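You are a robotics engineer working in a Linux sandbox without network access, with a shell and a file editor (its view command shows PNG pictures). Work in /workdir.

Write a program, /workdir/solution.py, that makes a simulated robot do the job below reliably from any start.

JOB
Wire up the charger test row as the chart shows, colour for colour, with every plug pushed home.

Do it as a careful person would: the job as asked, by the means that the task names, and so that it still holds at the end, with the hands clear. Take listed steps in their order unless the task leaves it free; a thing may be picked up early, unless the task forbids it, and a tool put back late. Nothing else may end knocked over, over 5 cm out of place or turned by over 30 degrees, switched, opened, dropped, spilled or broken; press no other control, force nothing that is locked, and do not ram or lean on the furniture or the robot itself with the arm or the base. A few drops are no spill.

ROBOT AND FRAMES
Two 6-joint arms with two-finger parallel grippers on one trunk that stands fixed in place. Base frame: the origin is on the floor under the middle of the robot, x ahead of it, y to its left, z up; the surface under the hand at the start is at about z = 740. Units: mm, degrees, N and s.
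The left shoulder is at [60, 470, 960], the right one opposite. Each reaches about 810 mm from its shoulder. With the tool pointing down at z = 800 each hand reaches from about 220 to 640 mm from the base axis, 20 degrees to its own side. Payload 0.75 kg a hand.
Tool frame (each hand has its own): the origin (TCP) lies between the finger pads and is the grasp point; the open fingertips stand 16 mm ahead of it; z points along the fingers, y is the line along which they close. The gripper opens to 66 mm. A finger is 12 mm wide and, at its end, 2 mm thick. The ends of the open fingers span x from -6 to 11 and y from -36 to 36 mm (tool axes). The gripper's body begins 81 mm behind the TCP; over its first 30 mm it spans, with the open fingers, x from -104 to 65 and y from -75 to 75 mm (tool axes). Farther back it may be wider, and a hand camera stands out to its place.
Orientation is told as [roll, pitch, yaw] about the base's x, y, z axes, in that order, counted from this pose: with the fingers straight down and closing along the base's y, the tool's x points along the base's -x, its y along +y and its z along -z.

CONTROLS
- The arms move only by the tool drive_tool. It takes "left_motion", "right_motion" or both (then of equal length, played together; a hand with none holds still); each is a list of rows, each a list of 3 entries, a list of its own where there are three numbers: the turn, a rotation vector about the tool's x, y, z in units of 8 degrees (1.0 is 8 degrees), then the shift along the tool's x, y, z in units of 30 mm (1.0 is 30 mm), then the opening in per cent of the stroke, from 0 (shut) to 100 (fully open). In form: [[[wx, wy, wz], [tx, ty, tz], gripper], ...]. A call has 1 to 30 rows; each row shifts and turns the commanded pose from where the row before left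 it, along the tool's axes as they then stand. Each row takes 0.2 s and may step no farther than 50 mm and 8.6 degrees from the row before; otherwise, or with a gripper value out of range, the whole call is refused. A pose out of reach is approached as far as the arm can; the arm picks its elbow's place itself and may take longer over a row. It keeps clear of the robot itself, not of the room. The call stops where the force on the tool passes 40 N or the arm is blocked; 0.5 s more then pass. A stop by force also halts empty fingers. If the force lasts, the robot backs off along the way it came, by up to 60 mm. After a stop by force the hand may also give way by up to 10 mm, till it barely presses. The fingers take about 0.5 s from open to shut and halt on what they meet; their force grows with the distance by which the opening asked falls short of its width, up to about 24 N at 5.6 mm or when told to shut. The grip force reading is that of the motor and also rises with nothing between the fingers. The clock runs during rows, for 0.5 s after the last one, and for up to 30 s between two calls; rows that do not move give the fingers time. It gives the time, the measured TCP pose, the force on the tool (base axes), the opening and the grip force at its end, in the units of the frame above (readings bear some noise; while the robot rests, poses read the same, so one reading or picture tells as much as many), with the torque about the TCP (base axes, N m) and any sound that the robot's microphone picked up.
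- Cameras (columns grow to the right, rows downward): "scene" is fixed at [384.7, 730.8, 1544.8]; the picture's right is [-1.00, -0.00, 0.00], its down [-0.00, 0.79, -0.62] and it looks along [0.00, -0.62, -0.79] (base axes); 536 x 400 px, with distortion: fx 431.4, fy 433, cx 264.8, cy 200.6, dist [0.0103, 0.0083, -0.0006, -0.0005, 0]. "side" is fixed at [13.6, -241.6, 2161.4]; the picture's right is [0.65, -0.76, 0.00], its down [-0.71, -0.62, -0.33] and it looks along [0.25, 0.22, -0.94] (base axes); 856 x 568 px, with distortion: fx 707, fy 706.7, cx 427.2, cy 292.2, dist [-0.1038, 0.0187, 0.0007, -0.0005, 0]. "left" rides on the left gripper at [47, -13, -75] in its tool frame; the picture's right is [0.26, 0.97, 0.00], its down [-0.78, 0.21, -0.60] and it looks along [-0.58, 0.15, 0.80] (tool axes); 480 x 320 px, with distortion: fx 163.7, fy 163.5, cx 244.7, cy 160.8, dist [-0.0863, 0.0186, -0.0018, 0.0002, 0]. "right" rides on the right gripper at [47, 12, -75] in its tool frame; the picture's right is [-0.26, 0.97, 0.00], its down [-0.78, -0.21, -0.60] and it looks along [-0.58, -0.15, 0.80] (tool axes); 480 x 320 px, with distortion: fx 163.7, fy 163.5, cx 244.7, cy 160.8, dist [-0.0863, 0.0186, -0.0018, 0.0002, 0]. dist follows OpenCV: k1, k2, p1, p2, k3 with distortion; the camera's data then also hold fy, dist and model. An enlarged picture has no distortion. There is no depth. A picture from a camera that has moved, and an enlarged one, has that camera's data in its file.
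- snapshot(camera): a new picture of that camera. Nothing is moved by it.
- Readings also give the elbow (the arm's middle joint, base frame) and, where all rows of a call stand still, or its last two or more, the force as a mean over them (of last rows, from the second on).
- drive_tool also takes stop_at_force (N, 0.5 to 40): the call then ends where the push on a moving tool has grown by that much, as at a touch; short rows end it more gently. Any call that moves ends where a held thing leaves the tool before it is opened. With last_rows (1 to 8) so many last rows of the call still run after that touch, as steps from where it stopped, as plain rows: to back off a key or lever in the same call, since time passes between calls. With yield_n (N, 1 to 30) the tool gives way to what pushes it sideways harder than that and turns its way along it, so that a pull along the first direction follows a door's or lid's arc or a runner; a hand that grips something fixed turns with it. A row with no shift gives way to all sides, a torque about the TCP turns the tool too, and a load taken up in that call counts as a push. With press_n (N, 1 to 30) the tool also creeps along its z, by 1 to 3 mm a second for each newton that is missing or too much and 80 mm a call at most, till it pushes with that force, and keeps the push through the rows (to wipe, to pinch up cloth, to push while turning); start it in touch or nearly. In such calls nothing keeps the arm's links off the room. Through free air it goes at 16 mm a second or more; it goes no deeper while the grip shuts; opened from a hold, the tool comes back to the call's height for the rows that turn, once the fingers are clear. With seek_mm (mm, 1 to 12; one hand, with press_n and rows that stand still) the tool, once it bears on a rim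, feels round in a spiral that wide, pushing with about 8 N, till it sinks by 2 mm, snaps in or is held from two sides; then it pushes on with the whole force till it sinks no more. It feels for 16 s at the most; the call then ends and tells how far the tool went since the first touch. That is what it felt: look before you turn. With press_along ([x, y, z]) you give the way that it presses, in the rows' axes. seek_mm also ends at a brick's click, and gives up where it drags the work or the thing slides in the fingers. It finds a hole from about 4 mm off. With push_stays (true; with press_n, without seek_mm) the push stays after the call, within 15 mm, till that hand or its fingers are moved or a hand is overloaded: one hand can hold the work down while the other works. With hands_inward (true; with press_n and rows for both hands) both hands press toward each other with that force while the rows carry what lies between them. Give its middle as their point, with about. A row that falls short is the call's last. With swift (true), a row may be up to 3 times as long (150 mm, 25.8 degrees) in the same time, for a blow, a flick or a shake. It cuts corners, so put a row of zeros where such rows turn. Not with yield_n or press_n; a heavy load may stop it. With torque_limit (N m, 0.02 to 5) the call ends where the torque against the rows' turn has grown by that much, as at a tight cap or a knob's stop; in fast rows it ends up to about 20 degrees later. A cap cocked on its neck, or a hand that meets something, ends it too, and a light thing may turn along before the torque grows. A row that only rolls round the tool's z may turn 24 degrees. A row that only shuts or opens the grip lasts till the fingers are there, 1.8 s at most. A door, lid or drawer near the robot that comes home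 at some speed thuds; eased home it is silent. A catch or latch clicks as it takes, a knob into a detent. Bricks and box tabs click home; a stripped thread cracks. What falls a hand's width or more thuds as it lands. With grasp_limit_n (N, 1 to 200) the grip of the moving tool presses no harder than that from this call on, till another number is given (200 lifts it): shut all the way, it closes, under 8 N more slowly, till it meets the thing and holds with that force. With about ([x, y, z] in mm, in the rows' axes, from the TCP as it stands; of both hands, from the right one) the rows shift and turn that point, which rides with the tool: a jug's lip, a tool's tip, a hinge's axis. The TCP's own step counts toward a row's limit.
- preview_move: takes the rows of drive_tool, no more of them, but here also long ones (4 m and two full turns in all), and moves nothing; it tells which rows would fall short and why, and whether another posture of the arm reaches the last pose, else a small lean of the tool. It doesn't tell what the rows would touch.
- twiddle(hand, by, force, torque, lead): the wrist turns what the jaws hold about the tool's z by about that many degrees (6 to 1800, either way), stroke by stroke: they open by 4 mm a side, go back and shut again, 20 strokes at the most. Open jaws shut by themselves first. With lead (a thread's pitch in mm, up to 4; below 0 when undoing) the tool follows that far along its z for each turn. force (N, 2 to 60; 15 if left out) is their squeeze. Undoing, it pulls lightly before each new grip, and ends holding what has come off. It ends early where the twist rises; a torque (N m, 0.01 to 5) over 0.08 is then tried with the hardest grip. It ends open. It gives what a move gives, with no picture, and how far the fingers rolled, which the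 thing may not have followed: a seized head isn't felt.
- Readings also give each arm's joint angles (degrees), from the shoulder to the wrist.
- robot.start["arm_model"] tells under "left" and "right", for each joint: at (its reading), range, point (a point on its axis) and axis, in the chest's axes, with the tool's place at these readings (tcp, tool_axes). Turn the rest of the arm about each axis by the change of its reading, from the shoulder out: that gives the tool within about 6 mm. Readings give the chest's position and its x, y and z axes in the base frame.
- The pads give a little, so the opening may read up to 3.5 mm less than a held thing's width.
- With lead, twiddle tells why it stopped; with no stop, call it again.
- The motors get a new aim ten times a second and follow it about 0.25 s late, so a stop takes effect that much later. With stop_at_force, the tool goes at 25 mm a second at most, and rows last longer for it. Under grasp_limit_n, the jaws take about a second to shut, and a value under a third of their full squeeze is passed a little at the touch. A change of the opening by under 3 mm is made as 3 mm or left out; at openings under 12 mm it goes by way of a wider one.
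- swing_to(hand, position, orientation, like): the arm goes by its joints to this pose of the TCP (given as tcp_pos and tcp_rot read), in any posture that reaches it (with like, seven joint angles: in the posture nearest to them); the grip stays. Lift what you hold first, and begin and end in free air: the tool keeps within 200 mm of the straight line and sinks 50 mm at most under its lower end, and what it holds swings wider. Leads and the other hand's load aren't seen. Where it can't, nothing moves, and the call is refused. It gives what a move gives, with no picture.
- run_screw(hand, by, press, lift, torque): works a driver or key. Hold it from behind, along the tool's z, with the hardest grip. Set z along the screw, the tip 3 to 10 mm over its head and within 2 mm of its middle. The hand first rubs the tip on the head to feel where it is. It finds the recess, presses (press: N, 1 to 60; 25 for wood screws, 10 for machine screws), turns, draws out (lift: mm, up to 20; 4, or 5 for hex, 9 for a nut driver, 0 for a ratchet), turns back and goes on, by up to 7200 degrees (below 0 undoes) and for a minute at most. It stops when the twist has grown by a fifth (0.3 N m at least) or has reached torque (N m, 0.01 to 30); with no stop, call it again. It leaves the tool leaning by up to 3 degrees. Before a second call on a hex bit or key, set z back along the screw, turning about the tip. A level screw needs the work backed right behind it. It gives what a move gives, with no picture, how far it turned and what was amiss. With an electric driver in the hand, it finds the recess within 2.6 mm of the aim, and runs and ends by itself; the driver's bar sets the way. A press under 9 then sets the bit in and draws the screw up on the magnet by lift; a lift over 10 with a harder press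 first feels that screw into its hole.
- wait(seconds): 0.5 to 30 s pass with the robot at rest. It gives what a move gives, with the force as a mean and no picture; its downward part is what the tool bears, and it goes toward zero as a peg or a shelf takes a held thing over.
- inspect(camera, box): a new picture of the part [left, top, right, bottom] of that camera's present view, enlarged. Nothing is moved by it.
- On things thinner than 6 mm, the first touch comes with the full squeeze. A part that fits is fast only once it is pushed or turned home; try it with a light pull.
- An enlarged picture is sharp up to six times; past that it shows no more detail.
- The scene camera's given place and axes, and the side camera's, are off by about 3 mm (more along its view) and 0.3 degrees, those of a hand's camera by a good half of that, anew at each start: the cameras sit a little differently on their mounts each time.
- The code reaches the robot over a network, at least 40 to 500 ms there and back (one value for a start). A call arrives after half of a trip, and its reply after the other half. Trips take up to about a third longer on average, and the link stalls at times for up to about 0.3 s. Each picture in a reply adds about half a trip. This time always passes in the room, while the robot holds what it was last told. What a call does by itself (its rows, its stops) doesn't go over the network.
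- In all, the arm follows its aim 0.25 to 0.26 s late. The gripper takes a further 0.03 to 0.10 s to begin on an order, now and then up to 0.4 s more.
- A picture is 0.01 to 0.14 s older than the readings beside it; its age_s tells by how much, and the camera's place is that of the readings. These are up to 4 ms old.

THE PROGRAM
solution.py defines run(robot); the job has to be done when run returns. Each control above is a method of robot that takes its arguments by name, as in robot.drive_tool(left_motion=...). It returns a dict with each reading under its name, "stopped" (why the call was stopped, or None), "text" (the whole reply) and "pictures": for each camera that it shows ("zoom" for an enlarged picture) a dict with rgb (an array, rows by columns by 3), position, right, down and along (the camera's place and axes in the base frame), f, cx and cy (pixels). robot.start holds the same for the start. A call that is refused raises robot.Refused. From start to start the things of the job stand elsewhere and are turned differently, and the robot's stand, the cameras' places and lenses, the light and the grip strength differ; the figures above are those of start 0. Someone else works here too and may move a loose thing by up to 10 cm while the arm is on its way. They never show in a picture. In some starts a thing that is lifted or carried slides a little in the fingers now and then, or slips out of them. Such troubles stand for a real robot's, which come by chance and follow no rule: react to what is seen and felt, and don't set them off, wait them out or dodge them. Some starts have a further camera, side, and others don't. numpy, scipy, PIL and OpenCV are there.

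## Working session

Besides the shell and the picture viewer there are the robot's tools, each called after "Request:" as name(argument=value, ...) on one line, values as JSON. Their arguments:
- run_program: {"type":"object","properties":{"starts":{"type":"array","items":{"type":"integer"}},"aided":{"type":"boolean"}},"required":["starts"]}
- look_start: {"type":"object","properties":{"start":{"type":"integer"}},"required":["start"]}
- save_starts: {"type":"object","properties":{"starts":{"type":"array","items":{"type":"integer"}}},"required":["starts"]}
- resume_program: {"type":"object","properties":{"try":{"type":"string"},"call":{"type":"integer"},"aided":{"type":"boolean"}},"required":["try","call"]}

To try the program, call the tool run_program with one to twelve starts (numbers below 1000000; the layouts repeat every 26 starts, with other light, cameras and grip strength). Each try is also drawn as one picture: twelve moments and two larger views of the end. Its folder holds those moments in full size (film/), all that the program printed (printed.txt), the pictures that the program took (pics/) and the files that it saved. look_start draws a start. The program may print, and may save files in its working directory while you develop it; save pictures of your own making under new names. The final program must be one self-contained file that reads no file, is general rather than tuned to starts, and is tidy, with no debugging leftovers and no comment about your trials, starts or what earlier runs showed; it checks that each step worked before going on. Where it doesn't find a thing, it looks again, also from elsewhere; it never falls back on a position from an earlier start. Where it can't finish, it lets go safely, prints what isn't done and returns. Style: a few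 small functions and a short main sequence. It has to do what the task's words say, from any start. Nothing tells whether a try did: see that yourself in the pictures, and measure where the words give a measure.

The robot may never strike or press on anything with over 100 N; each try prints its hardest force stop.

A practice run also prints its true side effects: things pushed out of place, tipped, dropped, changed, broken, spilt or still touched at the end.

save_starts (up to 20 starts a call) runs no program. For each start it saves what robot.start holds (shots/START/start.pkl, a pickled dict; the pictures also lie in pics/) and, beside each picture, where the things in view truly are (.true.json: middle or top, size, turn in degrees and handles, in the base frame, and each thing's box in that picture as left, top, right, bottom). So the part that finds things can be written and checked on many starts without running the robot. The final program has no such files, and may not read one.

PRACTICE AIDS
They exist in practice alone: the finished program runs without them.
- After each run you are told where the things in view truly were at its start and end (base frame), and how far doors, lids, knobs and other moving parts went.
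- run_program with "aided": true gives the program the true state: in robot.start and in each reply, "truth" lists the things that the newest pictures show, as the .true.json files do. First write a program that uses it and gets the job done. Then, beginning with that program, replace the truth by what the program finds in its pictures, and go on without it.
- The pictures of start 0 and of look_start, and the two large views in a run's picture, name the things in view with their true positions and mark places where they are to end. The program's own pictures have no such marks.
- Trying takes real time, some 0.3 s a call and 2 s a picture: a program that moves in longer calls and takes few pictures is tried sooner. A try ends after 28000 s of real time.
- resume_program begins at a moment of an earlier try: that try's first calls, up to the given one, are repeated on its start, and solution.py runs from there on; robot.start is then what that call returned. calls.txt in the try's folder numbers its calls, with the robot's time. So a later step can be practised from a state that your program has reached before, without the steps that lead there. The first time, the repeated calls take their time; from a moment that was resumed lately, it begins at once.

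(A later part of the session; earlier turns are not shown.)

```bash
    rolls = (0,) if colour in USB else (0, -30, 30)
    guesses = [(inverse(view.pose) @ pose(-out * X) @ seated(socket, roll), 0) for out, roll in product((0, 5), rolls)]
    fit = fit_plug(view, colour, guesses, spread([3, 2, 0.8], [8, 2, 4]), 3)
    log('CHECK', colour, socket, fit.found, round(fit.share, 2), (view.pose @ fit.pose)[:3, 3] - seated(socket)[:3, 3], rpyof(view.pose @ fit.pose))  #D
    return view.pose @ fit.pose if fit.found > 15 and fit.share > 0.45 else None


def is_home(plug):
    return plug is not None and plug[0, 3] > -BODY - 2.0


def check_row(cell):
    """Look at every plug that was pushed in, twice if in doubt, and give up those that are not home."""
    for middle in sorted((*STATIONS, SUPPLY, METER), reverse=cell.active.side == 'left'):
        ends = [(colour, end) for colour in LEADS for end in set(CHART[colour]) & cell.wired if abs(end[1] - middle) < 70]
        view = ends and overlook(cell, np.mean([end for _, end in ends], axis=0) - 22 * X, 2.2, height=200)
        if ends: rec_view(cell.active, view, ('check', ends))  #D
        for colour, socket in ends:
            plug = sight_seated(view, colour, socket)
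            if not is_home(plug):
                plug = sight_seated(overlook(cell, socket - 14 * X, 4, height=170), colour, socket)
            if not is_home(plug):
                log('LOST', colour, socket, plug is not None)  #D
                cell.wired.remove(socket)
                cell.bench.disturb(colour, np.array(socket))
                if plug is not None and cell.tries[socket] < MOST_TRIES:
                    cell.hanging.append(Job(colour, socket, rolled(unrolled(plug), wrapped(roll_of(plug), 90)), False))
    return True


# ---------------------------------------------------------------- handling

def lower(glide, give=1.2):
    """Bring a gliding hand down onto its target or onto what is in the way. Gives how far above the target it ends."""
    free = None
    for _ in range(10):
        error = glide.error
        if error[2] < give and np.hypot(*error[:2]) < 1.5:
            break
        glide.step(-error * [1, 1, min(1, max(3, 0.55 * error[2]) / max(error[2], 1e-6))], gain=0.5)
        log('    l', glide.error, glide.push, glide.arm.force)  #D
        if free is None or glide.error[2] < error[2] - 1.5:
            free = glide.lead, glide.push[2]
        elif glide.push[2] < free[1] - 3.5 or glide.arm.force[2] > 28:
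            glide.lead = free[0]
            glide.step(np.zeros(3))
            break
    log('  lowered', glide.error, glide.push)  #D
    return glide.error[2]


def lift(arm, held, colour):
    """Lift a gripped plug. Gives its pose in the tool's frame, and whether that is sure."""
    arm.shift(25 * Z, 50 * Z - 20 * (arm.tool @ held)[:3, 0])
    if arm.opening < 7:
        raise Setback('the fingers are empty')
    view, seen = sight_held(arm, colour, held, 2.5)
    show(view, 'lifted_' + colour, plug=view.plug)  #D
    if seen is None or abs(held_width(seen, colour) - arm.opening) > 1.8:
        return pinched(held), False
    sighted = inverse(arm.camera) @ seen
    arm.calibration.centre(arm, sighted[:3, 3])
    seen = arm.camera @ sighted
    return rolled(seen, twist(seen) - twist(seen, period(colour))), True


def pick(cell, way, colour, plug):
    """Come down around a plug, as a last look shows it, and take it up."""
    arm = cell.use(way.arm)
    arm.grip = jaws(colour)
    Glide(arm, 10 * Z, unrolled(plug) @ inverse(way.held), 24 * Z)
    view = arm.look(plug[:3, 3], 3.5)
    seen = sight_plug(view, colour, [(plug, -2), *resting_poses(plug, colour, view.pose[:3, 3])], 3)
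    if seen is None or abs(wrapped(roll_of(seen) - roll_of(plug), period(colour))) > 30:
        raise Setback('the plug is not as it was')
    pitch = -np.degrees(np.arcsin(seen[2, 0]))
    goals = [pose(seen[:3, 3], euler(0, share * pitch, heading(seen))) @ inverse(way.held) for share in (1, 0.5, 0)]
    goal = next((T for T in goals if cell.effort(arm, T, jaws(colour), margin=2) < 3.5), goals[-1])
    if lower(Glide(arm, 10 * Z, goal, 15 * Z)) > 6:
        raise Setback('something is under the fingers')
    arm.set_grip(0)
    held = inverse(arm.tool) @ seen
    cell.bench.disturb(colour, plug[:3, 3])
    if seen[2, 3] > 22:
        arm.shift(-22 * X, pace=5)
    return lift(arm, held, colour)


def is_askew(held, wanted):
    step = between(wanted, held)
    return abs(twist(held)) > 7 or abs(np.degrees(step[4])) > 12 or tilt_of(held) > 43 or step[2] < -2.8


def settle(arm, held, wanted, colour, spot):
    """Press a plug that is askew in the fingers flat on the bench under a light grip, and take it firmly again."""
    log('  settle', pp(spot), 'twist', twist(held), 'step', between(wanted, held) * [1, 1, 1, 57, 57, 57])  #D
    goal = spot @ inverse(wanted)
    glide = Glide(arm, 10 * Z, raised(goal, max(0, -underside(goal @ held, colour))), 12 * Z)
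    lower(glide)
    arm.set_grip(0, force=4)
    try:
        for force in (4, 7, 10, 13):
            glide.press(-force * Z)
            if apply(arm.tool, 10 * Z)[2] < apply(goal, 10 * Z)[2]:
                break
    finally:
        arm.set_grip(0)
    tool = arm.tool
    return lift(arm, inverse(tool) @ lying(*(tool @ held)[:2, 3], heading(spot)), colour)


def let_go(arm, opening):
    """Take the strain off the hand, open it and lift it away."""
    arm.relax()
    arm.set_grip(min(66, opening))
    back = -20 * arm.tool[:3, 2]
    arm.shift(back, back + 45 * Z)


def lay_down(cell, job, arm, held):
    goal = staging_pose(cell, job, arm, held)
    log('  lay down', pp(goal @ held), 'twist', twist(held))  #D
    lower(Glide(arm, held[:3, 3], goal, 14 * Z), give=1.5)
    let_go(arm, jaws(job.colour))
    view = arm.look((goal @ held)[:3, 3], 1.6, balance=True)
    cell.note(view)
    show(view, 'laid_' + job.colour)  #D


def tug(cell, colour, end, point):
    """Draw a lead's end out to the open middle of the bench by its cord, taking that near a point."""
    way, piece = tugging_way(cell, colour, point)
    if way.kind:
        look_closely(cell, way, piece, 20)
        way, piece = tugging_way(cell, colour, piece[:3, 3])
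    if not way.kind:
        raise Setback('no piece of the cord can be reached')
    arm, shift = cell.use(way.arm), tug_shift(cell, way, colour, piece, end)
    log('  tug', colour, pp(piece), way.arm.side, way.cost, 'by', shift)  #D
    arm.grip = 20.0
    lower(Glide(arm, 10 * Z, raised(piece, -2.5) @ inverse(way.held), 24 * Z), give=0)
    arm.set_grip(0)
    log('  opening', arm.opening); show(arm.look(piece[:3, 3], 3), 'pinch')  #D
    cell.bench.disturb(colour, end)
    arm.shift(25 * Z, shift + 25 * Z, shift + 12 * Z)
    let_go(arm, 20)
    overlook(cell, (end + shift) * [1, 1, 0], 1.7)


def feed(glide, roll, advance, gain=0.4):
    """One step toward the socket, on a ramp from below that keeps the socket in the camera's sight."""
    error = glide.error
    error = error + euler(roll, 0, 0) @ Z * np.interp(error[0] + advance, (-16, -5), (5, 0))
    glide.step(np.r_[advance, -error[1:]], gain)
    log('    g', glide.error, glide.push, glide.arm.force)  #D


def line_up(arm, held, colour, socket, roll, offset):
    """Bring the tip up to the socket, going by a picture of both. Gives the glide and the hold."""
    goal, lean = pose(socket + offset - TIP * X, euler(roll, 0, 0)), roll + twist(held)
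    glide = Glide(arm, apply(held, TIP * X), goal @ inverse(held), euler(lean, 0, 0) @ [-28, 0, -5])
    for _ in range(12):
        feed(glide, lean, 3, gain=0.7)
        if glide.error[0] > -17:
            break
    view, seen = sight_held(arm, colour, held, 1.5)
    if seen is None or not 10 < tilt_of(seen) < 48:
        show(view, 'badheld_' + colour, plug=view.plug)  #D
        raise Setback('the plug has shifted in the fingers')
    outline = partial(row_outline, around=socket, radius=9)
    fit = fit_edges(view, outline, view.pose, spread(1.2, 0.05), (15, 10, 6, 3, 3), 0.2)
    shift = (fit.pose @ inverse(view.pose)) if fit.found >= 7 else np.eye(4)
    log('  socket', fit.found, round(fit.share, 2), apply(shift, socket) - socket)  #D
    view.pose = fit.pose; show(view, 'socket_' + colour, row=True, plug=view.plug)  #D
    glide.point, glide.target = apply(seen, TIP * X), apply(inverse(shift), socket + offset)
    return glide, seen


def enter(glide, lean):
    """Feed the tip in until it meets resistance. True if that is inside the socket."""
    for _ in range(20):
        depth, off = glide.error[0], np.linalg.norm(glide.error[1:])
        if depth > -1.5 or depth > -3 and off < 0.5:
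            break
        feed(glide, lean, 2.2 if depth < -7 else 1.2 if depth < -3 else 0.4)
    free = glide.lead
    for _ in range(7):
        feed(glide, lean, 1.5)
        if glide.error[0] > 2.5:
            break
    glide.lead = free
    if glide.error[0] > -3:
        glide.press(6 * X)
    log('  entered', glide.error)  #D
    return glide.error[0] > 2.5


def press_home(glide):
    """Push straight on, ever harder, till the plug is heard to snap in. Shoulder and elbow take turns at the end."""
    snaps = glide.arm.sounds.count('snap')
    for force, resting in zip((12, 16, 20, 23, 25, 27, 29, 31, 33, 35), (None,) * 4 + (1, 2) * 3):
        if glide.arm.sounds.count('snap') > snaps or not 2 < glide.error[0] < 18:
            break
        with suppress(Setback):
            glide.press(force * X, resting)


def insert(cell, job, arm, held):
    """Carry a held plug to its socket and push it home. Gives its last pose in the fingers."""
    colour, socket, _, _ = job
    cost, roll = best_roll(cell, arm, held, colour, socket)
    log('  insert cost', cost, 'roll', roll)  #D
    if cost == np.inf:
        raise Setback('no way to the socket with this hold')
    arm.travel(arm.above(arm.posture(pose(socket - (TIP + 28) * X, euler(roll, 0, 0)) @ inverse(held))), pace=25)
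    fit = cell.calibration.update(arm, arm.look())
    log('  cal', fit and (fit.found, round(fit.share, 2)), arm.joints)  #D
    snaps, offsets, pushes = cell.heard('snap'), [0 * Z, Z, -Z, Y, -Y], 0
    for _ in range(6):
        glide, seen = line_up(arm, held, colour, socket, roll, offsets[0])
        askew, held = np.degrees(np.linalg.norm(between(held, seen)[3:])), seen
        if askew < 5:
            offsets = offsets[1:] + offsets[:1]
            with suppress(Setback):
                if enter(glide, roll + twist(held)):
                    pushes += 1
                    press_home(glide)
        if cell.heard('snap') > snaps:
            cell.wired.add(socket)
            log('HOME', colour, socket)  #D
            return held
        arm.relax()
        arm.shift(-(12 + max(0, glide.error[0])) * X, pace=4)
        if pushes == 2:
            break
    cell.tries[socket, arm] += 1
    log('  FAILED')  #D
    return held


def carry(cell, job, way):
    """Take a plug to its socket if the way and the grasp allow it, else lay it down where it is handier."""
    arm, colour, plug = way.arm, job.colour, job.plug
    held, sure = pick(cell, way, colour, plug)
    try:
        if way.kind == 'insert' and (not sure or is_askew(held, hold(way.tilt))):
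            spot = lying(min(plug[0, 3], -45), plug[1, 3], heading(plug))
            held, sure = settle(arm, held, hold(way.tilt), colour, spot)
        if way.kind == 'insert' and sure:
            held = insert(cell, job, arm, held)
    except Setback:
        log('  SETBACK', sys.exc_info()[1])  #D
        if arm.opening < 7:
            raise
    if job.socket in cell.wired:
        let_go(arm, jaws(colour) - 2)
    else:
        lay_down(cell, job, arm, held)


def prepare_spot(cell, job, way):
    """Look afresh at where the plug is likely to be laid down."""
    held = inverse(unrolled(job.plug) @ inverse(way.held)) @ job.plug
    for _ in range(3):
        spot = (staging_pose(cell, job, way.arm, held) @ held)[:3, 3] * [1, 1, 0]
        if cell.bench.stale[cell.bench.within(spot, 35)].mean() < 0.2:
            break
        overlook(cell, spot, 1.7)


def work_on(cell, job):
    """Bring a plug one step nearer to being home in its socket."""
    colour, socket, plug, _ = job
    log('JOB', colour, socket, plug is not None and pp(plug), 'ASIDE' * job.aside, 'try', cell.tries[socket], 't', max(a.reply['time'] for a in cell.arms), 'call', REC['n'])  #D
    if plug is None:
        survey(cell, colour)
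        if not cell.bench.plugs(colour):
            cell.tries[socket] += 1
            showmap(cell)  #D
            tug(cell, colour, *[cell.bench.lost_end(colour)] * 2)
        return
    job = job._replace(plug=plug if plug[2, 3] > 22 else examine(cell, job))
    if job.plug is None:
        return
    way = plan(cell, job)
    log('  plan', way.kind, way.arm and way.arm.side, round(way.cost, 2), way.kind and (way.tilt, round(twist(way.held))), 'lies', rpyof(job.plug)[0], 'clutter', round(100 * cell.bench.clutter(colour, job.plug)))  #D
    cell.tries[socket] += 1
    if not way.kind:
        return tug(cell, colour, job.plug[:3, 3], apply(job.plug, -50 * X))
    if way.kind == 'stage':
        prepare_spot(cell, job, way)
    carry(cell, job, way)


def attempt(cell, step, *arguments):
    """Do a step. If it goes wrong, free the hand and give None."""
    try:
        return step(cell, *arguments)
    except Setback:
        log('  SETBACK outer', sys.exc_info()[1])  #D
        for _ in range(2 * bool(cell.active)):
            with suppress(Setback):
                return let_go(cell.active, cell.active.opening + 10)


def wire_up(cell):
    """Work until a last look finds nothing left to do. The row is also checked whenever a plug is heard to pop out."""
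    checked, pops = False, 0
    for _ in range(200):
        job = next_job(cell) if cell.heard('pop') == pops else None
        if job:
            checked = attempt(cell, work_on, job) and False
        elif checked and cell.heard('pop') == pops:
            break
        else:
            pops = cell.heard('pop')
            checked = attempt(cell, check_row)
        rec_save()  #D


def finish(cell):
    for arm in cell.arms:
        cell.active = arm
        attempt(cell, Cell.park, arm)
    for colour in LEADS:
        if cell.open_sockets(colour):
            print(f'Not done: {len(cell.open_sockets(colour))} plug(s) of the {colour} lead are not home.')


def run(robot):
    record(robot)  #D
    cell = Cell(robot, locate_row(robot))
    attempt(cell, calibrate)
    survey(cell)
    showmap(cell)  #D
    wire_up(cell)
    finish(cell)
    log('END', len(cell.wired), {c: cell.open_sockets(c) for c in LEADS if cell.open_sockets(c)}, 'real', time.time() - T0)  #D
    final_pictures(robot, cell); rec_save()  #D
E
sed -i 's/^from functools/from contextlib import suppress\nfrom functools/' src/geo.py; sed -i 's/places - \[0, 0, 0\]/places/' src/job.py
cat > res.py <<'E'

def run(robot):
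    record(robot)
    robot.start['pictures']={c:robot.snapshot(camera=c)['pictures'][c] for c in ('scene','left','right')}
    cell=Cell(robot,ROW0)
    for arm in cell.arms:
        arm.mount=inverse(arm.read)@View(robot.start['pictures'][arm.side]).told
        arm.grip=max(30.,arm.opening); arm.set_grip(arm.grip)
    calibrate(cell)
    cell.wired={s for c in LEADS for s in CHART[c]}
    check_row(cell)
    experiment(cell)
    log('END', len(cell.wired)); final_pictures(robot, cell); rec_save()
E
cat > x1.py <<'E'
ROW0=pose([531,-28,740],euler(0,0,-6))
def experiment(cell):
    survey(cell,'white'); showmap(cell)
    for _ in range(7):
        jobs=loose_ends(cell,'white')
        if not jobs: break
        attempt(cell,work_on,jobs[0])
E
./build.sh res.py x1.py; cat > t1.py <<'E'
from lib import *
class R: pass
for s in (0,1,2):
    r=R(); r.start=pickle.load(open(f'shots/{s}/start.pkl','rb'))
    Vs=load_views(f'runs/017_start{s}'); cell=Cell(r,Vs[0].rec['row'])
    for V in Vs:
        if V.rec['tag'][0]!='survey': break
        cell.note(V)
    t=time.time(); j=next_job(cell); print(j[:2],j.aside,time.time()-t)
    for c in LEADS:
        for j in loose_ends(cell,c):
            t=time.time(); w=plan(cell,j); tr=[l for l in LEADS if traps(l,j.socket,j.plug[:3,3])]
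            w=staging_way(cell,c,j.plug)
            if tr and w.kind: print(c,j.socket[1],pp(j.plug),tr,w.kind,pp(staging_pose(cell,j,w.arm,w.held)@w.held),round(time.time()-t,1))
print(tilt_of(hold(33)))
E
python3 t1.py; sed -n '1068,1072p' runs/017_start0/calls.txt
```

```text
('red', (0.0, 219.5, 33.9)) False 0.0676276683807373
red 219.5 [-77.2  69.8   6. ] [  0.   0. -90.] ['green', 'black'] stage [-100.   200.     7.5] [  0.   0. -90.] 0.1
orange -219.5 [-48.8 -66.8   6. ] [ 0.  0. 70.] ['black', 'blue'] stage [-120.  -160.     8.4] [ 0.  0. 60.] 0.1
('blue', (0.0, -139.5, 33.9)) True 0.0856621265411377
red 219.5 [-99.8  24.8   6. ] [  0.   0. -90.] ['green', 'black'] stage [-100.   160.     7.5] [0. 0. 0.] 0.1
yellow 27.0 [-149.2 -416.2    6. ] [  0.   0. -90.] ['orange'] stage [-100.   -80.     7.5] [0. 0. 0.] 0.1
yellow 179.5 [-149.2  -80.2    6. ] [ 0.  0. 90.] ['black', 'white'] stage [-180.   -60.     7.5] [0. 0. 0.] 0.2
black 99.5 [-144.8  245.8    6. ] [  0.   0. 100.] ['red'] stage [-180.   400.     7.5] [ 0.  0. 60.] 0.1
blue -139.5 [-128.2 -270.8    6. ] [  0.   0. -80.] ['orange'] stage [-100.  -200.     7.5] [  0.   0. -90.] 0.1
white -179.5 [-153.8   96.2    6. ] [  0.   0. -90.] ['yellow', 'black'] stage [-180.     0.     7.5] [  0.   0. -30.] 0.2
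white -27.0 [-92.2 431.2   6. ] [ 0.  0. 90.] ['red'] stage [-180.   400.     7.5] [ 0.  0. 90.] 0.1
orange -219.5 [-61.2  -8.2   6. ] [ 0.  0. 90.] ['black', 'blue'] stage [-100.  -200.     7.5] [ 0.  0. 90.] 0.1
('green', (0.0, 139.5, 33.9)) True 0.07847142219543457
red 219.5 [-98.2  46.8   6. ] [  0.   0. -90.] ['green', 'black'] stage [-200.     0.     7.5] [  0.   0. -90.] 0.1
yellow 179.5 [-144.8  -53.2    6. ] [ 0.  0. 70.] ['black', 'white'] stage [-180.   -60.     7.5] [0. 0. 0.] 0.1
green 139.5 [-95.2 325.2   6. ] [ 0.  0. 90.] ['red'] stage [-180.   380.     7.5] [ 0.  0. 60.] 0.1
black -99.5 [-123.8 -209.8    6. ] [  0.   0. -80.] ['orange'] stage [-160.  -200.     7.5] [  0.   0. -90.] 0.1
white -179.5 [-155.2    7.8    6. ] [  0.   0. -70.] ['yellow', 'black'] stage [-180.   -20.     7.5] [  0.   0. -30.] 0.1
orange -219.5 [-48.2 -45.2   6. ] [ 0.  0. 90.] ['black', 'blue'] stage [-160.  -220.     7.5] [0. 0. 0.] 0.1
33.0
1068 1471.2 s drive_tool
1069 1473.6 s drive_tool
1070 1473.7 s inspect
1071 1476.2 s drive_tool
1072 1479.8 s drive_tool
```

```bash
cd /workdir && ls && wc -l src/*.py && cat build.sh && cat src/job.py
```

```text
D.pkl
F.pkl
P.pkl
__pycache__
a1.py
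an8.py
an8b.py
an9.py
ba.py
base.py
build.sh
cal1.py
dbg.py
e1.py
e10.py
e2.py
e3.py
e4.py
e5.py
e6.py
e7.py
e8.py
e9.py
ins.py
k1.py
k2.py
k3.py
k4.py
k5.py
k6.py
lib.py
libx.py
m.png
m_scene0.png
m_scene12.png
m_scene18.png
m_scene24.png
m_scene6.png
mont.py
old
ortho.py
pics
plot.py
pr.py
q1.py
reach.py
res.py
rows.pkl
rowv.py
runs
shots
solution.py
src
start0
t1.py
t2.py
t3.py
t4.py
t5.py
t6.py
trk.py
v.sh
x1.py
  254 src/arm.py
  180 src/geo.py
  738 src/job.py
  181 src/model.py
  362 src/vision.py
 1715 total
#!/bin/bash
# dev build (with logging) by default; "./build.sh final" strips the lines marked #D
cd /workdir; S="src/geo.py src/model.py src/vision.py src/arm.py src/job.py"
if [ "$1" = final ]; then cat $S | grep -v '#D$' > solution.py; else cat $S dbg.py "$@" > solution.py; fi
cat $S dbg.py libx.py | sed "s/LOG=open('o.txt','w')/LOG=sys.stdout/" > lib.py
python3 -m py_compile solution.py


# ---------------------------------------------------------------- planning

MOST_TRIES = 16                                     # for one socket
Job = namedtuple('Job', 'colour socket plug aside') # aside: the plug is only to be laid out of the way
Way = namedtuple('Way', 'cost kind arm tilt held')  # held is the pose of what is taken in the tool's frame
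NO_WAY = Way(np.inf, None, None, None, None)


def cheapest(ways):
    return min([NO_WAY, *ways], key=lambda way: way.cost)


def jaws(colour):
    """The opening with which the fingers come down around a plug."""
    return 2 * half_size(colour)[1] + 11


@lru_cache(None)
def hold(tilt, roll=0, along=-1, depth=4.8, yaw=0):
    """A plug's pose in the tool's frame: the hand leans back by tilt and aside by roll,
    and its fingertips reach depth below the plug's axis."""
    axes = euler(roll, 0, 0) @ euler(0, -tilt, yaw) @ FINGERS_DOWN
    lowest = (corners((-6.2, -12, 16.3), (6.2, 12, 16.3)) @ axes.T)[:, 2].min()
    return inverse(pose(along * X - axes[:, 2] * (lowest + depth) / axes[2, 2], axes))


def unrolled(plug):
    return rolled(plug, -roll_of(plug))


def twist(held, period=180):
    """How far the pads are rolled about a held plug's axis from lying flat on its sides."""
    return wrapped(np.degrees(np.arctan2(held[1, 2], held[1, 1])), period)


def tilt_of(held):
    return np.degrees(np.arctan2(held[2, 0], -held[0, 0]))


def pinched(held):
    """A held plug's pose once the pads have centred it and set its axis parallel to themselves."""
    ahead = unit(held[:3, 0] * [1, 0, 1])
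    return pose(held[:3, 3] * [1, 0, 1], turn(np.cross(held[:3, 0], ahead)) @ held[:3, :3])


def held_width(held, colour):
    """The opening that the fingers read on a plug."""
    return 3 + 2 * (half_size(colour) - 2) @ abs(held[1, :3])


class Cell:
    """The robot and what is known of its workplace."""

    def __init__(self, robot, row):
        self.calibration = Calibration(row)
        self.arms = [Arm(robot, side, self.calibration) for side in ('left', 'right')]
        self.bench = Bench(row)
        self.wired = set()
        self.hanging = []           # jobs for plugs that are in their sockets but not home
        self.tries = Counter()      # by socket, and failed pushes by socket and arm
        self.active = self.lead = None

    @property
    def row(self):
        return self.arms[0].errors[0]

    @property
    def obstacles(self):
        return BOXES + [(socket - np.array([42, 9, 7]), socket + np.array([0, 9, 7])) for socket in self.wired]

    def heard(self, sound):
        return sum(arm.sounds.count(sound) for arm in self.arms)

    def open_sockets(self, colour):
        return [socket for socket in CHART[colour] if socket not in self.wired]

    def slack(self, colour, points):
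        """How much of a lead is left over when it runs from its wired end to points."""
        for end in set(CHART[colour]) & self.wired:
            return lead_length(colour) - 45 - np.linalg.norm(points[..., :2] - (end - 45 * X)[:2], axis=-1)
        return np.full(points.shape[:-1], 1000.0)

    def room(self, T, opening):
        """The gap between the fixed things and the hand at a pose or on its way down to it."""
        points = apply(T, hand_points(opening))
        low = points[points[:, 2] < 100]
        near = low[low[:, 0] > -60]
        return min(apply(self.row, low)[:, 0].min(initial=np.inf) - STAND[1][0],
                   points[hand_points(opening)[:, 2] < -10, 2].min() - 4,
                   *(gap_to(near, *box) for box in self.obstacles))

    def effort(self, arm, T, opening, margin=4.0):
        """The cost of bringing a hand down to a pose: infinite if it can't get there."""
        cost = arm.strain(T) + 0.3 * arm.strain(raised(T, 70))
        room = self.room(T, opening) if cost < np.inf else 0
        return cost + max(0, margin + 4 - room) / 6 if room > margin else np.inf

    def park(self, arm):
        side = 1 if arm.side == 'left' else -1
        arm.travel(arm.posture(inverse(self.row) @ pose([330, side * 440, BENCH_HEIGHT + 240], FINGERS_DOWN)))

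    def use(self, arm):
        """Give one arm the room over the bench."""
        if self.active not in (None, arm):
            self.park(self.active)
        self.active = arm
        return arm

    def note(self, view):
        self.bench.paint(view, self.row, self.obstacles)


def best_roll(cell, arm, held, colour, socket):
    """Cost and roll of the easiest way to push a held plug into its socket."""
    opening, upright = 2 * half_size(colour)[1] + 4, -twist(held)
    rolls = [0] if colour in USB else upright + np.array([0, -12, 12, -24, 24])
    efforts = [cell.effort(arm, seated(socket, roll) @ inverse(held), opening, margin=0.5) for roll in rolls]
    return min((effort + abs(roll - upright) / 30, roll) for effort, roll in zip(efforts, rolls))


def insertions(cell, colour, socket):
    """The hands and holds with which a socket can be served, if not far worse than the best."""
    ways = []
    for arm, tilt in product(cell.arms, (20, 25, 30, 35, 39)):
        cost = best_roll(cell, arm, hold(tilt), colour, socket)[0] + 1.5 * cell.tries[socket, arm]
        ways.append(Way(cost + abs(tilt - 31) / 25, 'insert', arm, tilt, hold(tilt)))
    return [way for way in ways if way.cost < cheapest(ways).cost + 1.2]


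def direct_way(cell, colour, plug, ways):
    """The easiest of these ways for a plug as it lies. A rolled one is taken high up, with the hand rolled too."""
    roll, options = roll_of(plug), []
    leans = {0, int(np.clip(roll / 2, -24, 24)) * (abs(roll) > 8)}
    for way, lean in product(ways, leans):
        held = hold(way.tilt, lean, depth=2.5 + abs(lean) / 5) if abs(roll) > 8 else way.held
        effort = cell.effort(way.arm, unrolled(plug) @ inverse(held), jaws(colour))
        if effort < 2.5 and abs(roll - lean) < 38:
            options.append(way._replace(cost=way.cost + 0.5 * effort + abs(roll - lean) / 20, held=held))
    return cheapest(options)


def staging_way(cell, colour, plug):
    """The easiest grasp of any kind. Among other leads the fingertips stay above their cords."""
    along = min((-1, -7, 6), key=lambda along: cell.bench.clutter(colour, plug, along) + abs(along + 1) / 150)
    depth = 2.0 if cell.bench.clutter(colour, plug, along) > 0.03 else 4.8
    ways, best = [], wrapped(roll_of(plug), 90) / 2
    for arm, tilt, roll, yaw in product(cell.arms, (5, 20, 35), (0, -12, 12, -22, 22), (0, 180)):
        held = hold(tilt, roll, along, max(depth, min(5.5, abs(roll) / 4)), yaw)
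        cost = cell.effort(arm, unrolled(plug) @ inverse(held), jaws(colour))
        ways.append(Way(cost + abs(roll - best) / 15 + yaw / 120 + abs(tilt - 20) / 60, 'stage', arm, tilt, held))
    return cheapest(ways)


def plan(cell, job):
    """How to take a plug: straight for its socket if that can be done, else to lay it somewhere better."""
    way, tries = NO_WAY, cell.tries[job.socket]
    if not job.aside and tries % 4 != 3 and cell.bench.clutter(job.colour, job.plug) < 0.04 + 0.015 * tries:
        way = direct_way(cell, job.colour, job.plug, insertions(cell, job.colour, job.socket))
    return way if way.kind else staging_way(cell, job.colour, job.plug)


def tugging_way(cell, colour, point):
    """A way to pinch a lead's cord near a point, and the piece of cord that it is for."""
    ends = set(CHART[colour]) & cell.wired
    pieces = [(distance(piece[:3, 3], point) / 40 + 15 * cell.bench.clutter(colour, piece), piece)
              for piece in cell.bench.cord_pieces(colour) if all(distance(piece[:3, 3], end) > 110 for end in ends)]
    best = NO_WAY, None
    for cost, piece in sorted(pieces, key=lambda option: option[0]):
        if cost > best[0].cost:
            break
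        for arm, tilt, roll, yaw in product(cell.arms, (2, 12), (0, -14, 14), (0, 180)):
            held = hold(tilt, roll, 0, CORD, yaw)
            total = cost + cell.effort(arm, piece @ inverse(held), 20) + abs(roll) / 10 + tilt / 30
            if total < best[0].cost:
                best = Way(total, 'tug', arm, tilt, held), piece
    return best


def tug_shift(cell, way, colour, piece, end):
    """The level shift of a pinched piece of cord that best draws the lead's end to the open middle of the bench."""
    start, options = piece[:3, 3], [(np.inf, np.zeros(3))]
    trail, middle = distance(start, end), np.array([-160, np.mean(CHART[colour], axis=0)[1], 0])
    for length, angle in product((50, 90, 130), range(0, 360, 20)):
        shift = length * euler(0, 0, angle) @ X
        drawn = start + shift - unit(start + shift - end) * min(trail, distance(start + shift, end))
        if start[0] + shift[0] < -70 and cell.slack(colour, start + shift) > trail:
            effort = cell.effort(way.arm, pose(shift + 10 * Z) @ piece @ inverse(way.held), 20)
            remaining = np.linalg.norm((drawn - middle) * [1, 0.3, 0])
            options.append((remaining - 0.2 * distance(drawn, end) + 10 * effort, shift))
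    return min(options, key=lambda option: option[0])[1]


def traps(lead, socket, points):
    """Whether plugs at these points would hook their cords round a wired lead on their way to a socket."""
    ends = np.array(CHART[lead])[:, 1] - socket[1]
    nearer = ends[abs(ends).argmin()]
    return (ends.prod() > 0) & (abs(nearer) > 60) & ((points[..., 1] - socket[1]) * nearer > 0.9 * nearer ** 2) \
        & (points[..., 0] > -165)


def staging_spots(cell, job):
    """Places within the lead's reach where a plug might be laid, the freest and handiest first."""
    colour, socket, plug, _ = job
    places = np.array(list(product(range(-240, -90, 20), range(-440, 441, 20), range(-90, 91, 30))), float)
    places = places[cell.slack(colour, places) > 60]
    crowd = cell.bench.shares(cell.bench.foreign(colour), places, np.linspace(-24, 28, 14), np.linspace(-30, 30, 16))
    shift, swing = np.linalg.norm(places[:, :2] - plug[:2, 3], axis=1), abs(wrapped(places[:, 2] - heading(plug)))
    chance = np.random.default_rng(cell.tries[socket]).random(len(places)) * (1 + cell.tries[socket]) / 4
    costs = (25 * crowd + shift / 200 + swing / 120 + chance + 2 * ((shift < 35) & (swing < 25))
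             + np.linalg.norm(places[:, :2] - socket[:2], axis=1) / 300 + abs(places[:, 2]) / 200
             + 4 * sum(traps(lead, socket, places) for lead in LEADS))
    return [lying(*place) for place in places[np.argsort(costs)[:1000]]]


def release_pose(spot, held, colour, lean):
    """The tool's pose that lays a held plug on a spot with the hand rolled by lean."""
    T = rolled(spot, lean - twist(held)) @ inverse(held)
    lowest = min(apply(T, hand_points(jaws(colour)))[:, 2].min(), underside(T @ held, colour) + 1)
    return raised(T, 2.5 - lowest)


def staging_pose(cell, job, arm, held):
    """The tool's pose that lays a held plug flat where it can go straight to its socket, or the next best thing."""
    colour, lean = job.colour, twist(held, period(job.colour))
    leans = [np.clip(lean, -50, 50)] if abs(lean) < 70 else np.array([60, -60]) * (-1) ** cell.tries[job.socket]
    spots, ways = staging_spots(cell, job), insertions(cell, colour, job.socket)

    def is_handy(spot):
        turned = (spot @ pose(axes=euler(0, 0, off)) for off in (0, -20, 20))
        return all(direct_way(cell, colour, plug, ways).cost < cheapest(ways).cost + 1.2 for plug in turned)

    for lean, choosy in product([*leans, np.clip(lean, -20, 20)], (True, False)):
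        for spot in spots:
            T = release_pose(spot, held, colour, lean)
            if cell.effort(arm, T, jaws(colour), margin=6) < 2 and (not choosy or is_handy(spot)):
                return T
    return unrolled(job.plug) @ inverse(held)


def loose_ends(cell, colour):
    """A job for each loose plug of a lead on the map, else one without a plug for each open socket."""
    sockets = cell.open_sockets(colour)
    plugs = cell.bench.plugs(colour)[:len(sockets)] if sockets else []
    middle = np.mean([plug[1, 3] for plug in plugs]) if len(plugs) > 1 else None
    lefts = [plug[1, 0] > 0 if middle is None else plug[1, 3] > middle for plug in plugs]
    jobs = [Job(colour, sockets[0 if is_left else -1], plug, False) for plug, is_left in zip(plugs, lefts)]
    jobs = jobs or [Job(colour, socket, None, False) for socket in sockets]
    return [job for job in jobs if cell.tries[job.socket] < MOST_TRIES]


def next_job(cell):
    """What to go on with. A begun lead is finished first, else the one nearest to the row goes next.
    No plug is to be shut in under another's socket or trapped in another's loop."""
    jobs = [job for colour in LEADS for job in loose_ends(cell, colour)]
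    found = [job for job in jobs if job.plug is not None]

    def victims(job):
        return [other for other in found if cell.tries[other.socket] < 3
                and len(cell.open_sockets(job.colour)) == 2 and traps(job.colour, other.socket, other.plug[:3, 3])]

    def cost(job):
        colour, socket, plug, _ = job
        shuts_in = any(other.colour != colour and other.plug[0, 3] > -70 and abs(other.plug[1, 3] - socket[1]) < 90
                       for other in found)
        total = (2 * len(cell.open_sockets(colour)) - 3 * (colour == cell.lead) + 1.5 * max(0, cell.tries[socket] - 4)
                 + 5 * shuts_in + 2 * bool(victims(job)))
        if plug is None:
            return total + 2
        trapped = any(traps(lead, socket, plug[:3, 3]) for lead in LEADS if not cell.open_sockets(lead))
        by_stand = (cell.row @ plug)[0, 3] < STAND[1][0] + 40
        return total + 10 * cell.bench.clutter(colour, plug) - plug[0, 3] / 60 + 1.5 * by_stand + 3 * trapped

    if cell.hanging or not jobs:
        return cell.hanging.pop() if cell.hanging else None
    job = min(jobs, key=cost)
    cell.lead = job.colour
    return min(victims(job), key=cost)._replace(aside=True) if victims(job) else job


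# ---------------------------------------------------------------- looking

def locate_row(robot):
< truncated lines 361-469 >
... 1, 57, 57, 57])  #D
    view.plug = (colour, fit.pose)  #D
    return view, arm.camera @ fit.pose if fit.found >= 8 and fit.share > 0.45 else None


def sight_seated(view, colour, socket):
    """The pose of the plug in a socket, or None if there is none."""
    rolls = (0,) if colour in USB else (0, -30, 30)
    guesses = [(inverse(view.pose) @ pose(-out * X) @ seated(socket, roll), 0) for out, roll in product((0, 5), rolls)]
    fit = fit_plug(view, colour, guesses, spread([3, 2, 0.8], [8, 2, 4]), 3)
    log('CHECK', colour, socket, fit.found, round(fit.share, 2), (view.pose @ fit.pose)[:3, 3] - seated(socket)[:3, 3], rpyof(view.pose @ fit.pose))  #D
    return view.pose @ fit.pose if fit.found > 15 and fit.share > 0.45 else None


def is_home(plug):
    return plug is not None and plug[0, 3] > -BODY - 2.0


def check_row(cell):
    """Look at every plug that was pushed in, twice if in doubt, and give up those that are not home."""
    for middle in sorted((*STATIONS, SUPPLY, METER), reverse=cell.active.side == 'left'):
        ends = [(colour, end) for colour in LEADS for end in set(CHART[colour]) & cell.wired if abs(end[1] - middle) < 70]
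        view = ends and overlook(cell, np.mean([end for _, end in ends], axis=0) - 22 * X, 2.2, height=200)
        if ends: rec_view(cell.active, view, ('check', ends))  #D
        for colour, socket in ends:
            plug = sight_seated(view, colour, socket)
            if not is_home(plug):
                plug = sight_seated(overlook(cell, socket - 14 * X, 4, height=170), colour, socket)
            if not is_home(plug):
                log('LOST', colour, socket, plug is not None)  #D
                cell.wired.remove(socket)
                cell.bench.disturb(colour, np.array(socket))
                if plug is not None and cell.tries[socket] < MOST_TRIES:
                    cell.hanging.append(Job(colour, socket, rolled(unrolled(plug), wrapped(roll_of(plug), 90)), False))
    return True


# ---------------------------------------------------------------- handling

def lower(glide, give=1.2):
    """Bring a gliding hand down onto its target or onto what is in the way. Gives how far above the target it ends."""
    free = None
    for _ in range(10):
        error = glide.error
        if error[2] < give and np.hypot(*error[:2]) < 1.5:
            break
        glide.step(-error * [1, 1, min(1, max(3, 0.55 * error[2]) / max(error[2], 1e-6))], gain=0.5)
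        log('    l', glide.error, glide.push, glide.arm.force)  #D
        if free is None or glide.error[2] < error[2] - 1.5:
            free = glide.lead, glide.push[2]
        elif glide.push[2] < free[1] - 3.5 or glide.arm.force[2] > 28:
            glide.lead = free[0]
            glide.step(np.zeros(3))
            break
    log('  lowered', glide.error, glide.push)  #D
    return glide.error[2]


def lift(arm, held, colour):
    """Lift a gripped plug. Gives its pose in the tool's frame, and whether that is sure."""
    arm.shift(25 * Z, 50 * Z - 20 * (arm.tool @ held)[:3, 0])
    if arm.opening < 7:
        raise Setback('the fingers are empty')
    view, seen = sight_held(arm, colour, held, 2.5)
    show(view, 'lifted_' + colour, plug=view.plug)  #D
    if seen is None or abs(held_width(seen, colour) - arm.opening) > 1.8:
        return pinched(held), False
    sighted = inverse(arm.camera) @ seen
    arm.calibration.centre(arm, sighted[:3, 3])
    seen = arm.camera @ sighted
    return rolled(seen, twist(seen) - twist(seen, period(colour))), True


def pick(cell, way, colour, plug):
    """Come down around a plug, as a last look shows it, and take it up."""
    arm = cell.use(way.arm)
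    arm.grip = jaws(colour)
    Glide(arm, 10 * Z, unrolled(plug) @ inverse(way.held), 24 * Z)
    view = arm.look(plug[:3, 3], 3.5)
    seen = sight_plug(view, colour, [(plug, -2), *resting_poses(plug, colour, view.pose[:3, 3])], 3)
    if seen is None or abs(wrapped(roll_of(seen) - roll_of(plug), period(colour))) > 30:
        raise Setback('the plug is not as it was')
    pitch = -np.degrees(np.arcsin(seen[2, 0]))
    goals = [pose(seen[:3, 3], euler(0, share * pitch, heading(seen))) @ inverse(way.held) for share in (1, 0.5, 0)]
    goal = next((T for T in goals if cell.effort(arm, T, jaws(colour), margin=2) < 3.5), goals[-1])
    if lower(Glide(arm, 10 * Z, goal, 15 * Z)) > 6:
        raise Setback('something is under the fingers')
    arm.set_grip(0)
    held = inverse(arm.tool) @ seen
    cell.bench.disturb(colour, plug[:3, 3])
    if seen[2, 3] > 22:
        arm.shift(-22 * X, pace=5)
    return lift(arm, held, colour)


def is_askew(held, wanted):
    step = between(wanted, held)
    return abs(twist(held)) > 7 or abs(np.degrees(step[4])) > 12 or tilt_of(held) > 43 or step[2] < -2.8


def settle(arm, held, wanted, colour, spot):
    """Press a plug that is askew in the fingers flat on the bench under a light grip, and take it firmly again."""
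    log('  settle', pp(spot), 'twist', twist(held), 'step', between(wanted, held) * [1, 1, 1, 57, 57, 57])  #D
    goal = spot @ inverse(wanted)
    glide = Glide(arm, 10 * Z, raised(goal, max(0, -underside(goal @ held, colour))), 12 * Z)
    lower(glide)
    arm.set_grip(0, force=4)
    try:
        for force in (4, 7, 10, 13):
            glide.press(-force * Z)
            if apply(arm.tool, 10 * Z)[2] < apply(goal, 10 * Z)[2]:
                break
    finally:
        arm.set_grip(0)
    tool = arm.tool
    return lift(arm, inverse(tool) @ lying(*(tool @ held)[:2, 3], heading(spot)), colour)


def let_go(arm, opening):
    """Take the strain off the hand, open it and lift it away."""
    arm.relax()
    arm.set_grip(min(66, opening))
    back = -20 * arm.tool[:3, 2]
    arm.shift(back, back + 45 * Z)


def lay_down(cell, job, arm, held):
    goal = staging_pose(cell, job, arm, held)
    log('  lay down', pp(goal @ held), 'twist', twist(held))  #D
    lower(Glide(arm, held[:3, 3], goal, 14 * Z), give=1.5)
    let_go(arm, jaws(job.colour))
    view = arm.look((goal @ held)[:3, 3], 1.6, balance=True)
    cell.note(view)
    show(view, 'laid_' + job.colour)  #D


def tug(cell, colour, end, point):
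    """Draw a lead's end out to the open middle of the bench by its cord, taking that near a point."""
    way, piece = tugging_way(cell, colour, point)
    if way.kind:
        look_closely(cell, way, piece, 20)
        way, piece = tugging_way(cell, colour, piece[:3, 3])
    if not way.kind:
        raise Setback('no piece of the cord can be reached')
    arm, shift = cell.use(way.arm), tug_shift(cell, way, colour, piece, end)
    log('  tug', colour, pp(piece), way.arm.side, way.cost, 'by', shift)  #D
    arm.grip = 20.0
    lower(Glide(arm, 10 * Z, raised(piece, -2.5) @ inverse(way.held), 24 * Z), give=0)
    arm.set_grip(0)
    log('  opening', arm.opening); show(arm.look(piece[:3, 3], 3), 'pinch')  #D
    cell.bench.disturb(colour, end)
    arm.shift(25 * Z, shift + 25 * Z, shift + 12 * Z)
    let_go(arm, 20)
    overlook(cell, (end + shift) * [1, 1, 0], 1.7)


def feed(glide, roll, advance, gain=0.4):
    """One step toward the socket, on a ramp from below that keeps the socket in the camera's sight."""
    error = glide.error
    error = error + euler(roll, 0, 0) @ Z * np.interp(error[0] + advance, (-16, -5), (5, 0))
    glide.step(np.r_[advance, -error[1:]], gain)
    log('    g', glide.error, glide.push, glide.arm.force)  #D


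def line_up(arm, held, colour, socket, roll, offset):
    """Bring the tip up to the socket, going by a picture of both. Gives the glide and the hold."""
    goal, lean = pose(socket + offset - TIP * X, euler(roll, 0, 0)), roll + twist(held)
    glide = Glide(arm, apply(held, TIP * X), goal @ inverse(held), euler(lean, 0, 0) @ [-28, 0, -5])
    for _ in range(12):
        feed(glide, lean, 3, gain=0.7)
        if glide.error[0] > -17:
            break
    view, seen = sight_held(arm, colour, held, 1.5)
    if seen is None or not 10 < tilt_of(seen) < 48:
        show(view, 'badheld_' + colour, plug=view.plug)  #D
        raise Setback('the plug has shifted in the fingers')
    outline = partial(row_outline, around=socket, radius=9)
    fit = fit_edges(view, outline, view.pose, spread(1.2, 0.05), (15, 10, 6, 3, 3), 0.2)
    shift = (fit.pose @ inverse(view.pose)) if fit.found >= 7 else np.eye(4)
    log('  socket', fit.found, round(fit.share, 2), apply(shift, socket) - socket)  #D
    view.pose = fit.pose; show(view, 'socket_' + colour, row=True, plug=view.plug)  #D
    glide.point, glide.target = apply(seen, TIP * X), apply(inverse(shift), socket + offset)
    return glide, seen


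def enter(glide, lean):
    """Feed the tip in until it meets resistance. True if that is inside the socket."""
    for _ in range(20):
        depth, off = glide.error[0], np.linalg.norm(glide.error[1:])
        if depth > -1.5 or depth > -3 and off < 0.5:
            break
        feed(glide, lean, 2.2 if depth < -7 else 1.2 if depth < -3 else 0.4)
    free = glide.lead
    for _ in range(7):
        feed(glide, lean, 1.5)
        if glide.error[0] > 2.5:
            break
    glide.lead = free
    if glide.error[0] > -3:
        glide.press(6 * X)
    log('  entered', glide.error)  #D
    return glide.error[0] > 2.5


def press_home(glide):
    """Push straight on, ever harder, till the plug is heard to snap in. Shoulder and elbow take turns at the end."""
    snaps = glide.arm.sounds.count('snap')
    for force, resting in zip((12, 16, 20, 23, 25, 27, 29, 31, 33, 35), (None,) * 4 + (1, 2) * 3):
        if glide.arm.sounds.count('snap') > snaps or not 2 < glide.error[0] < 18:
            break
        with suppress(Setback):
            glide.press(force * X, resting)


def insert(cell, job, arm, held):
    """Carry a held plug to its socket and push it home. Gives its last pose in the fingers."""
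    colour, socket, _, _ = job
    cost, roll = best_roll(cell, arm, held, colour, socket)
    log('  insert cost', cost, 'roll', roll)  #D
    if cost == np.inf:
        raise Setback('no way to the socket with this hold')
    arm.travel(arm.above(arm.posture(pose(socket - (TIP + 28) * X, euler(roll, 0, 0)) @ inverse(held))), pace=25)
    fit = cell.calibration.update(arm, arm.look())
    log('  cal', fit and (fit.found, round(fit.share, 2)), arm.joints)  #D
    snaps, offsets, pushes = cell.heard('snap'), [0 * Z, Z, -Z, Y, -Y], 0
    for _ in range(6):
        glide, seen = line_up(arm, held, colour, socket, roll, offsets[0])
        askew, held = np.degrees(np.linalg.norm(between(held, seen)[3:])), seen
        if askew < 5:
            offsets = offsets[1:] + offsets[:1]
            with suppress(Setback):
                if enter(glide, roll + twist(held)):
                    pushes += 1
                    press_home(glide)
        if cell.heard('snap') > snaps:
            cell.wired.add(socket)
            log('HOME', colour, socket)  #D
            return held
        arm.relax()
        arm.shift(-(12 + max(0, glide.error[0])) * X, pace=4)
        if pushes == 2:
            break
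    cell.tries[socket, arm] += 1
    log('  FAILED')  #D
    return held


def carry(cell, job, way):
    """Take a plug to its socket if the way and the grasp allow it, else lay it down where it is handier."""
    arm, colour, plug = way.arm, job.colour, job.plug
    held, sure = pick(cell, way, colour, plug)
    try:
        if way.kind == 'insert' and (not sure or is_askew(held, hold(way.tilt))):
            spot = lying(min(plug[0, 3], -45), plug[1, 3], heading(plug))
            held, sure = settle(arm, held, hold(way.tilt), colour, spot)
        if way.kind == 'insert' and sure:
            held = insert(cell, job, arm, held)
    except Setback:
        log('  SETBACK', sys.exc_info()[1])  #D
        if arm.opening < 7:
            raise
    if job.socket in cell.wired:
        let_go(arm, jaws(colour) - 2)
    else:
        lay_down(cell, job, arm, held)


def prepare_spot(cell, job, way):
    """Look afresh at where the plug is likely to be laid down."""
    held = inverse(unrolled(job.plug) @ inverse(way.held)) @ job.plug
    for _ in range(3):
        spot = (staging_pose(cell, job, way.arm, held) @ held)[:3, 3] * [1, 1, 0]
        if cell.bench.stale[cell.bench.within(spot, 35)].mean() < 0.2:
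            break
        overlook(cell, spot, 1.7)


def work_on(cell, job):
    """Bring a plug one step nearer to being home in its socket."""
    colour, socket, plug, _ = job
    log('JOB', colour, socket, plug is not None and pp(plug), 'ASIDE' * job.aside, 'try', cell.tries[socket], 't', max(a.reply['time'] for a in cell.arms), 'call', REC['n'])  #D
    if plug is None:
        survey(cell, colour)
        if not cell.bench.plugs(colour):
            cell.tries[socket] += 1
            showmap(cell)  #D
            tug(cell, colour, *[cell.bench.lost_end(colour)] * 2)
        return
    job = job._replace(plug=plug if plug[2, 3] > 22 else examine(cell, job))
    if job.plug is None:
        return
    way = plan(cell, job)
    log('  plan', way.kind, way.arm and way.arm.side, round(way.cost, 2), way.kind and (way.tilt, round(twist(way.held))), 'lies', rpyof(job.plug)[0], 'clutter', round(100 * cell.bench.clutter(colour, job.plug)))  #D
    cell.tries[socket] += 1
    if not way.kind:
        return tug(cell, colour, job.plug[:3, 3], apply(job.plug, -50 * X))
    if way.kind == 'stage':
        prepare_spot(cell, job, way)
    carry(cell, job, way)


def attempt(cell, step, *arguments):
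    """Do a step. If it goes wrong, free the hand and give None."""
    try:
        return step(cell, *arguments)
    except Setback:
        log('  SETBACK outer', sys.exc_info()[1])  #D
        for _ in range(2 * bool(cell.active)):
            with suppress(Setback):
                return let_go(cell.active, cell.active.opening + 10)


def wire_up(cell):
    """Work until a last look finds nothing left to do. The row is also checked whenever a plug is heard to pop out."""
    checked, pops = False, 0
    for _ in range(200):
        job = next_job(cell) if cell.heard('pop') == pops else None
        if job:
            checked = attempt(cell, work_on, job) and False
        elif checked and cell.heard('pop') == pops:
            break
        else:
            pops = cell.heard('pop')
            checked = attempt(cell, check_row)
        rec_save()  #D


def finish(cell):
    for arm in cell.arms:
        cell.active = arm
        attempt(cell, Cell.park, arm)
    for colour in LEADS:
        if cell.open_sockets(colour):
            print(f'Not done: {len(cell.open_sockets(colour))} plug(s) of the {colour} lead are not home.')


def run(robot):
    record(robot)  #D
    cell = Cell(robot, locate_row(robot))
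    attempt(cell, calibrate)
    survey(cell)
    showmap(cell)  #D
    wire_up(cell)
    finish(cell)
    log('END', len(cell.wired), {c: cell.open_sockets(c) for c in LEADS if cell.open_sockets(c)}, 'real', time.time() - T0)  #D
    final_pictures(robot, cell); rec_save()  #D
```

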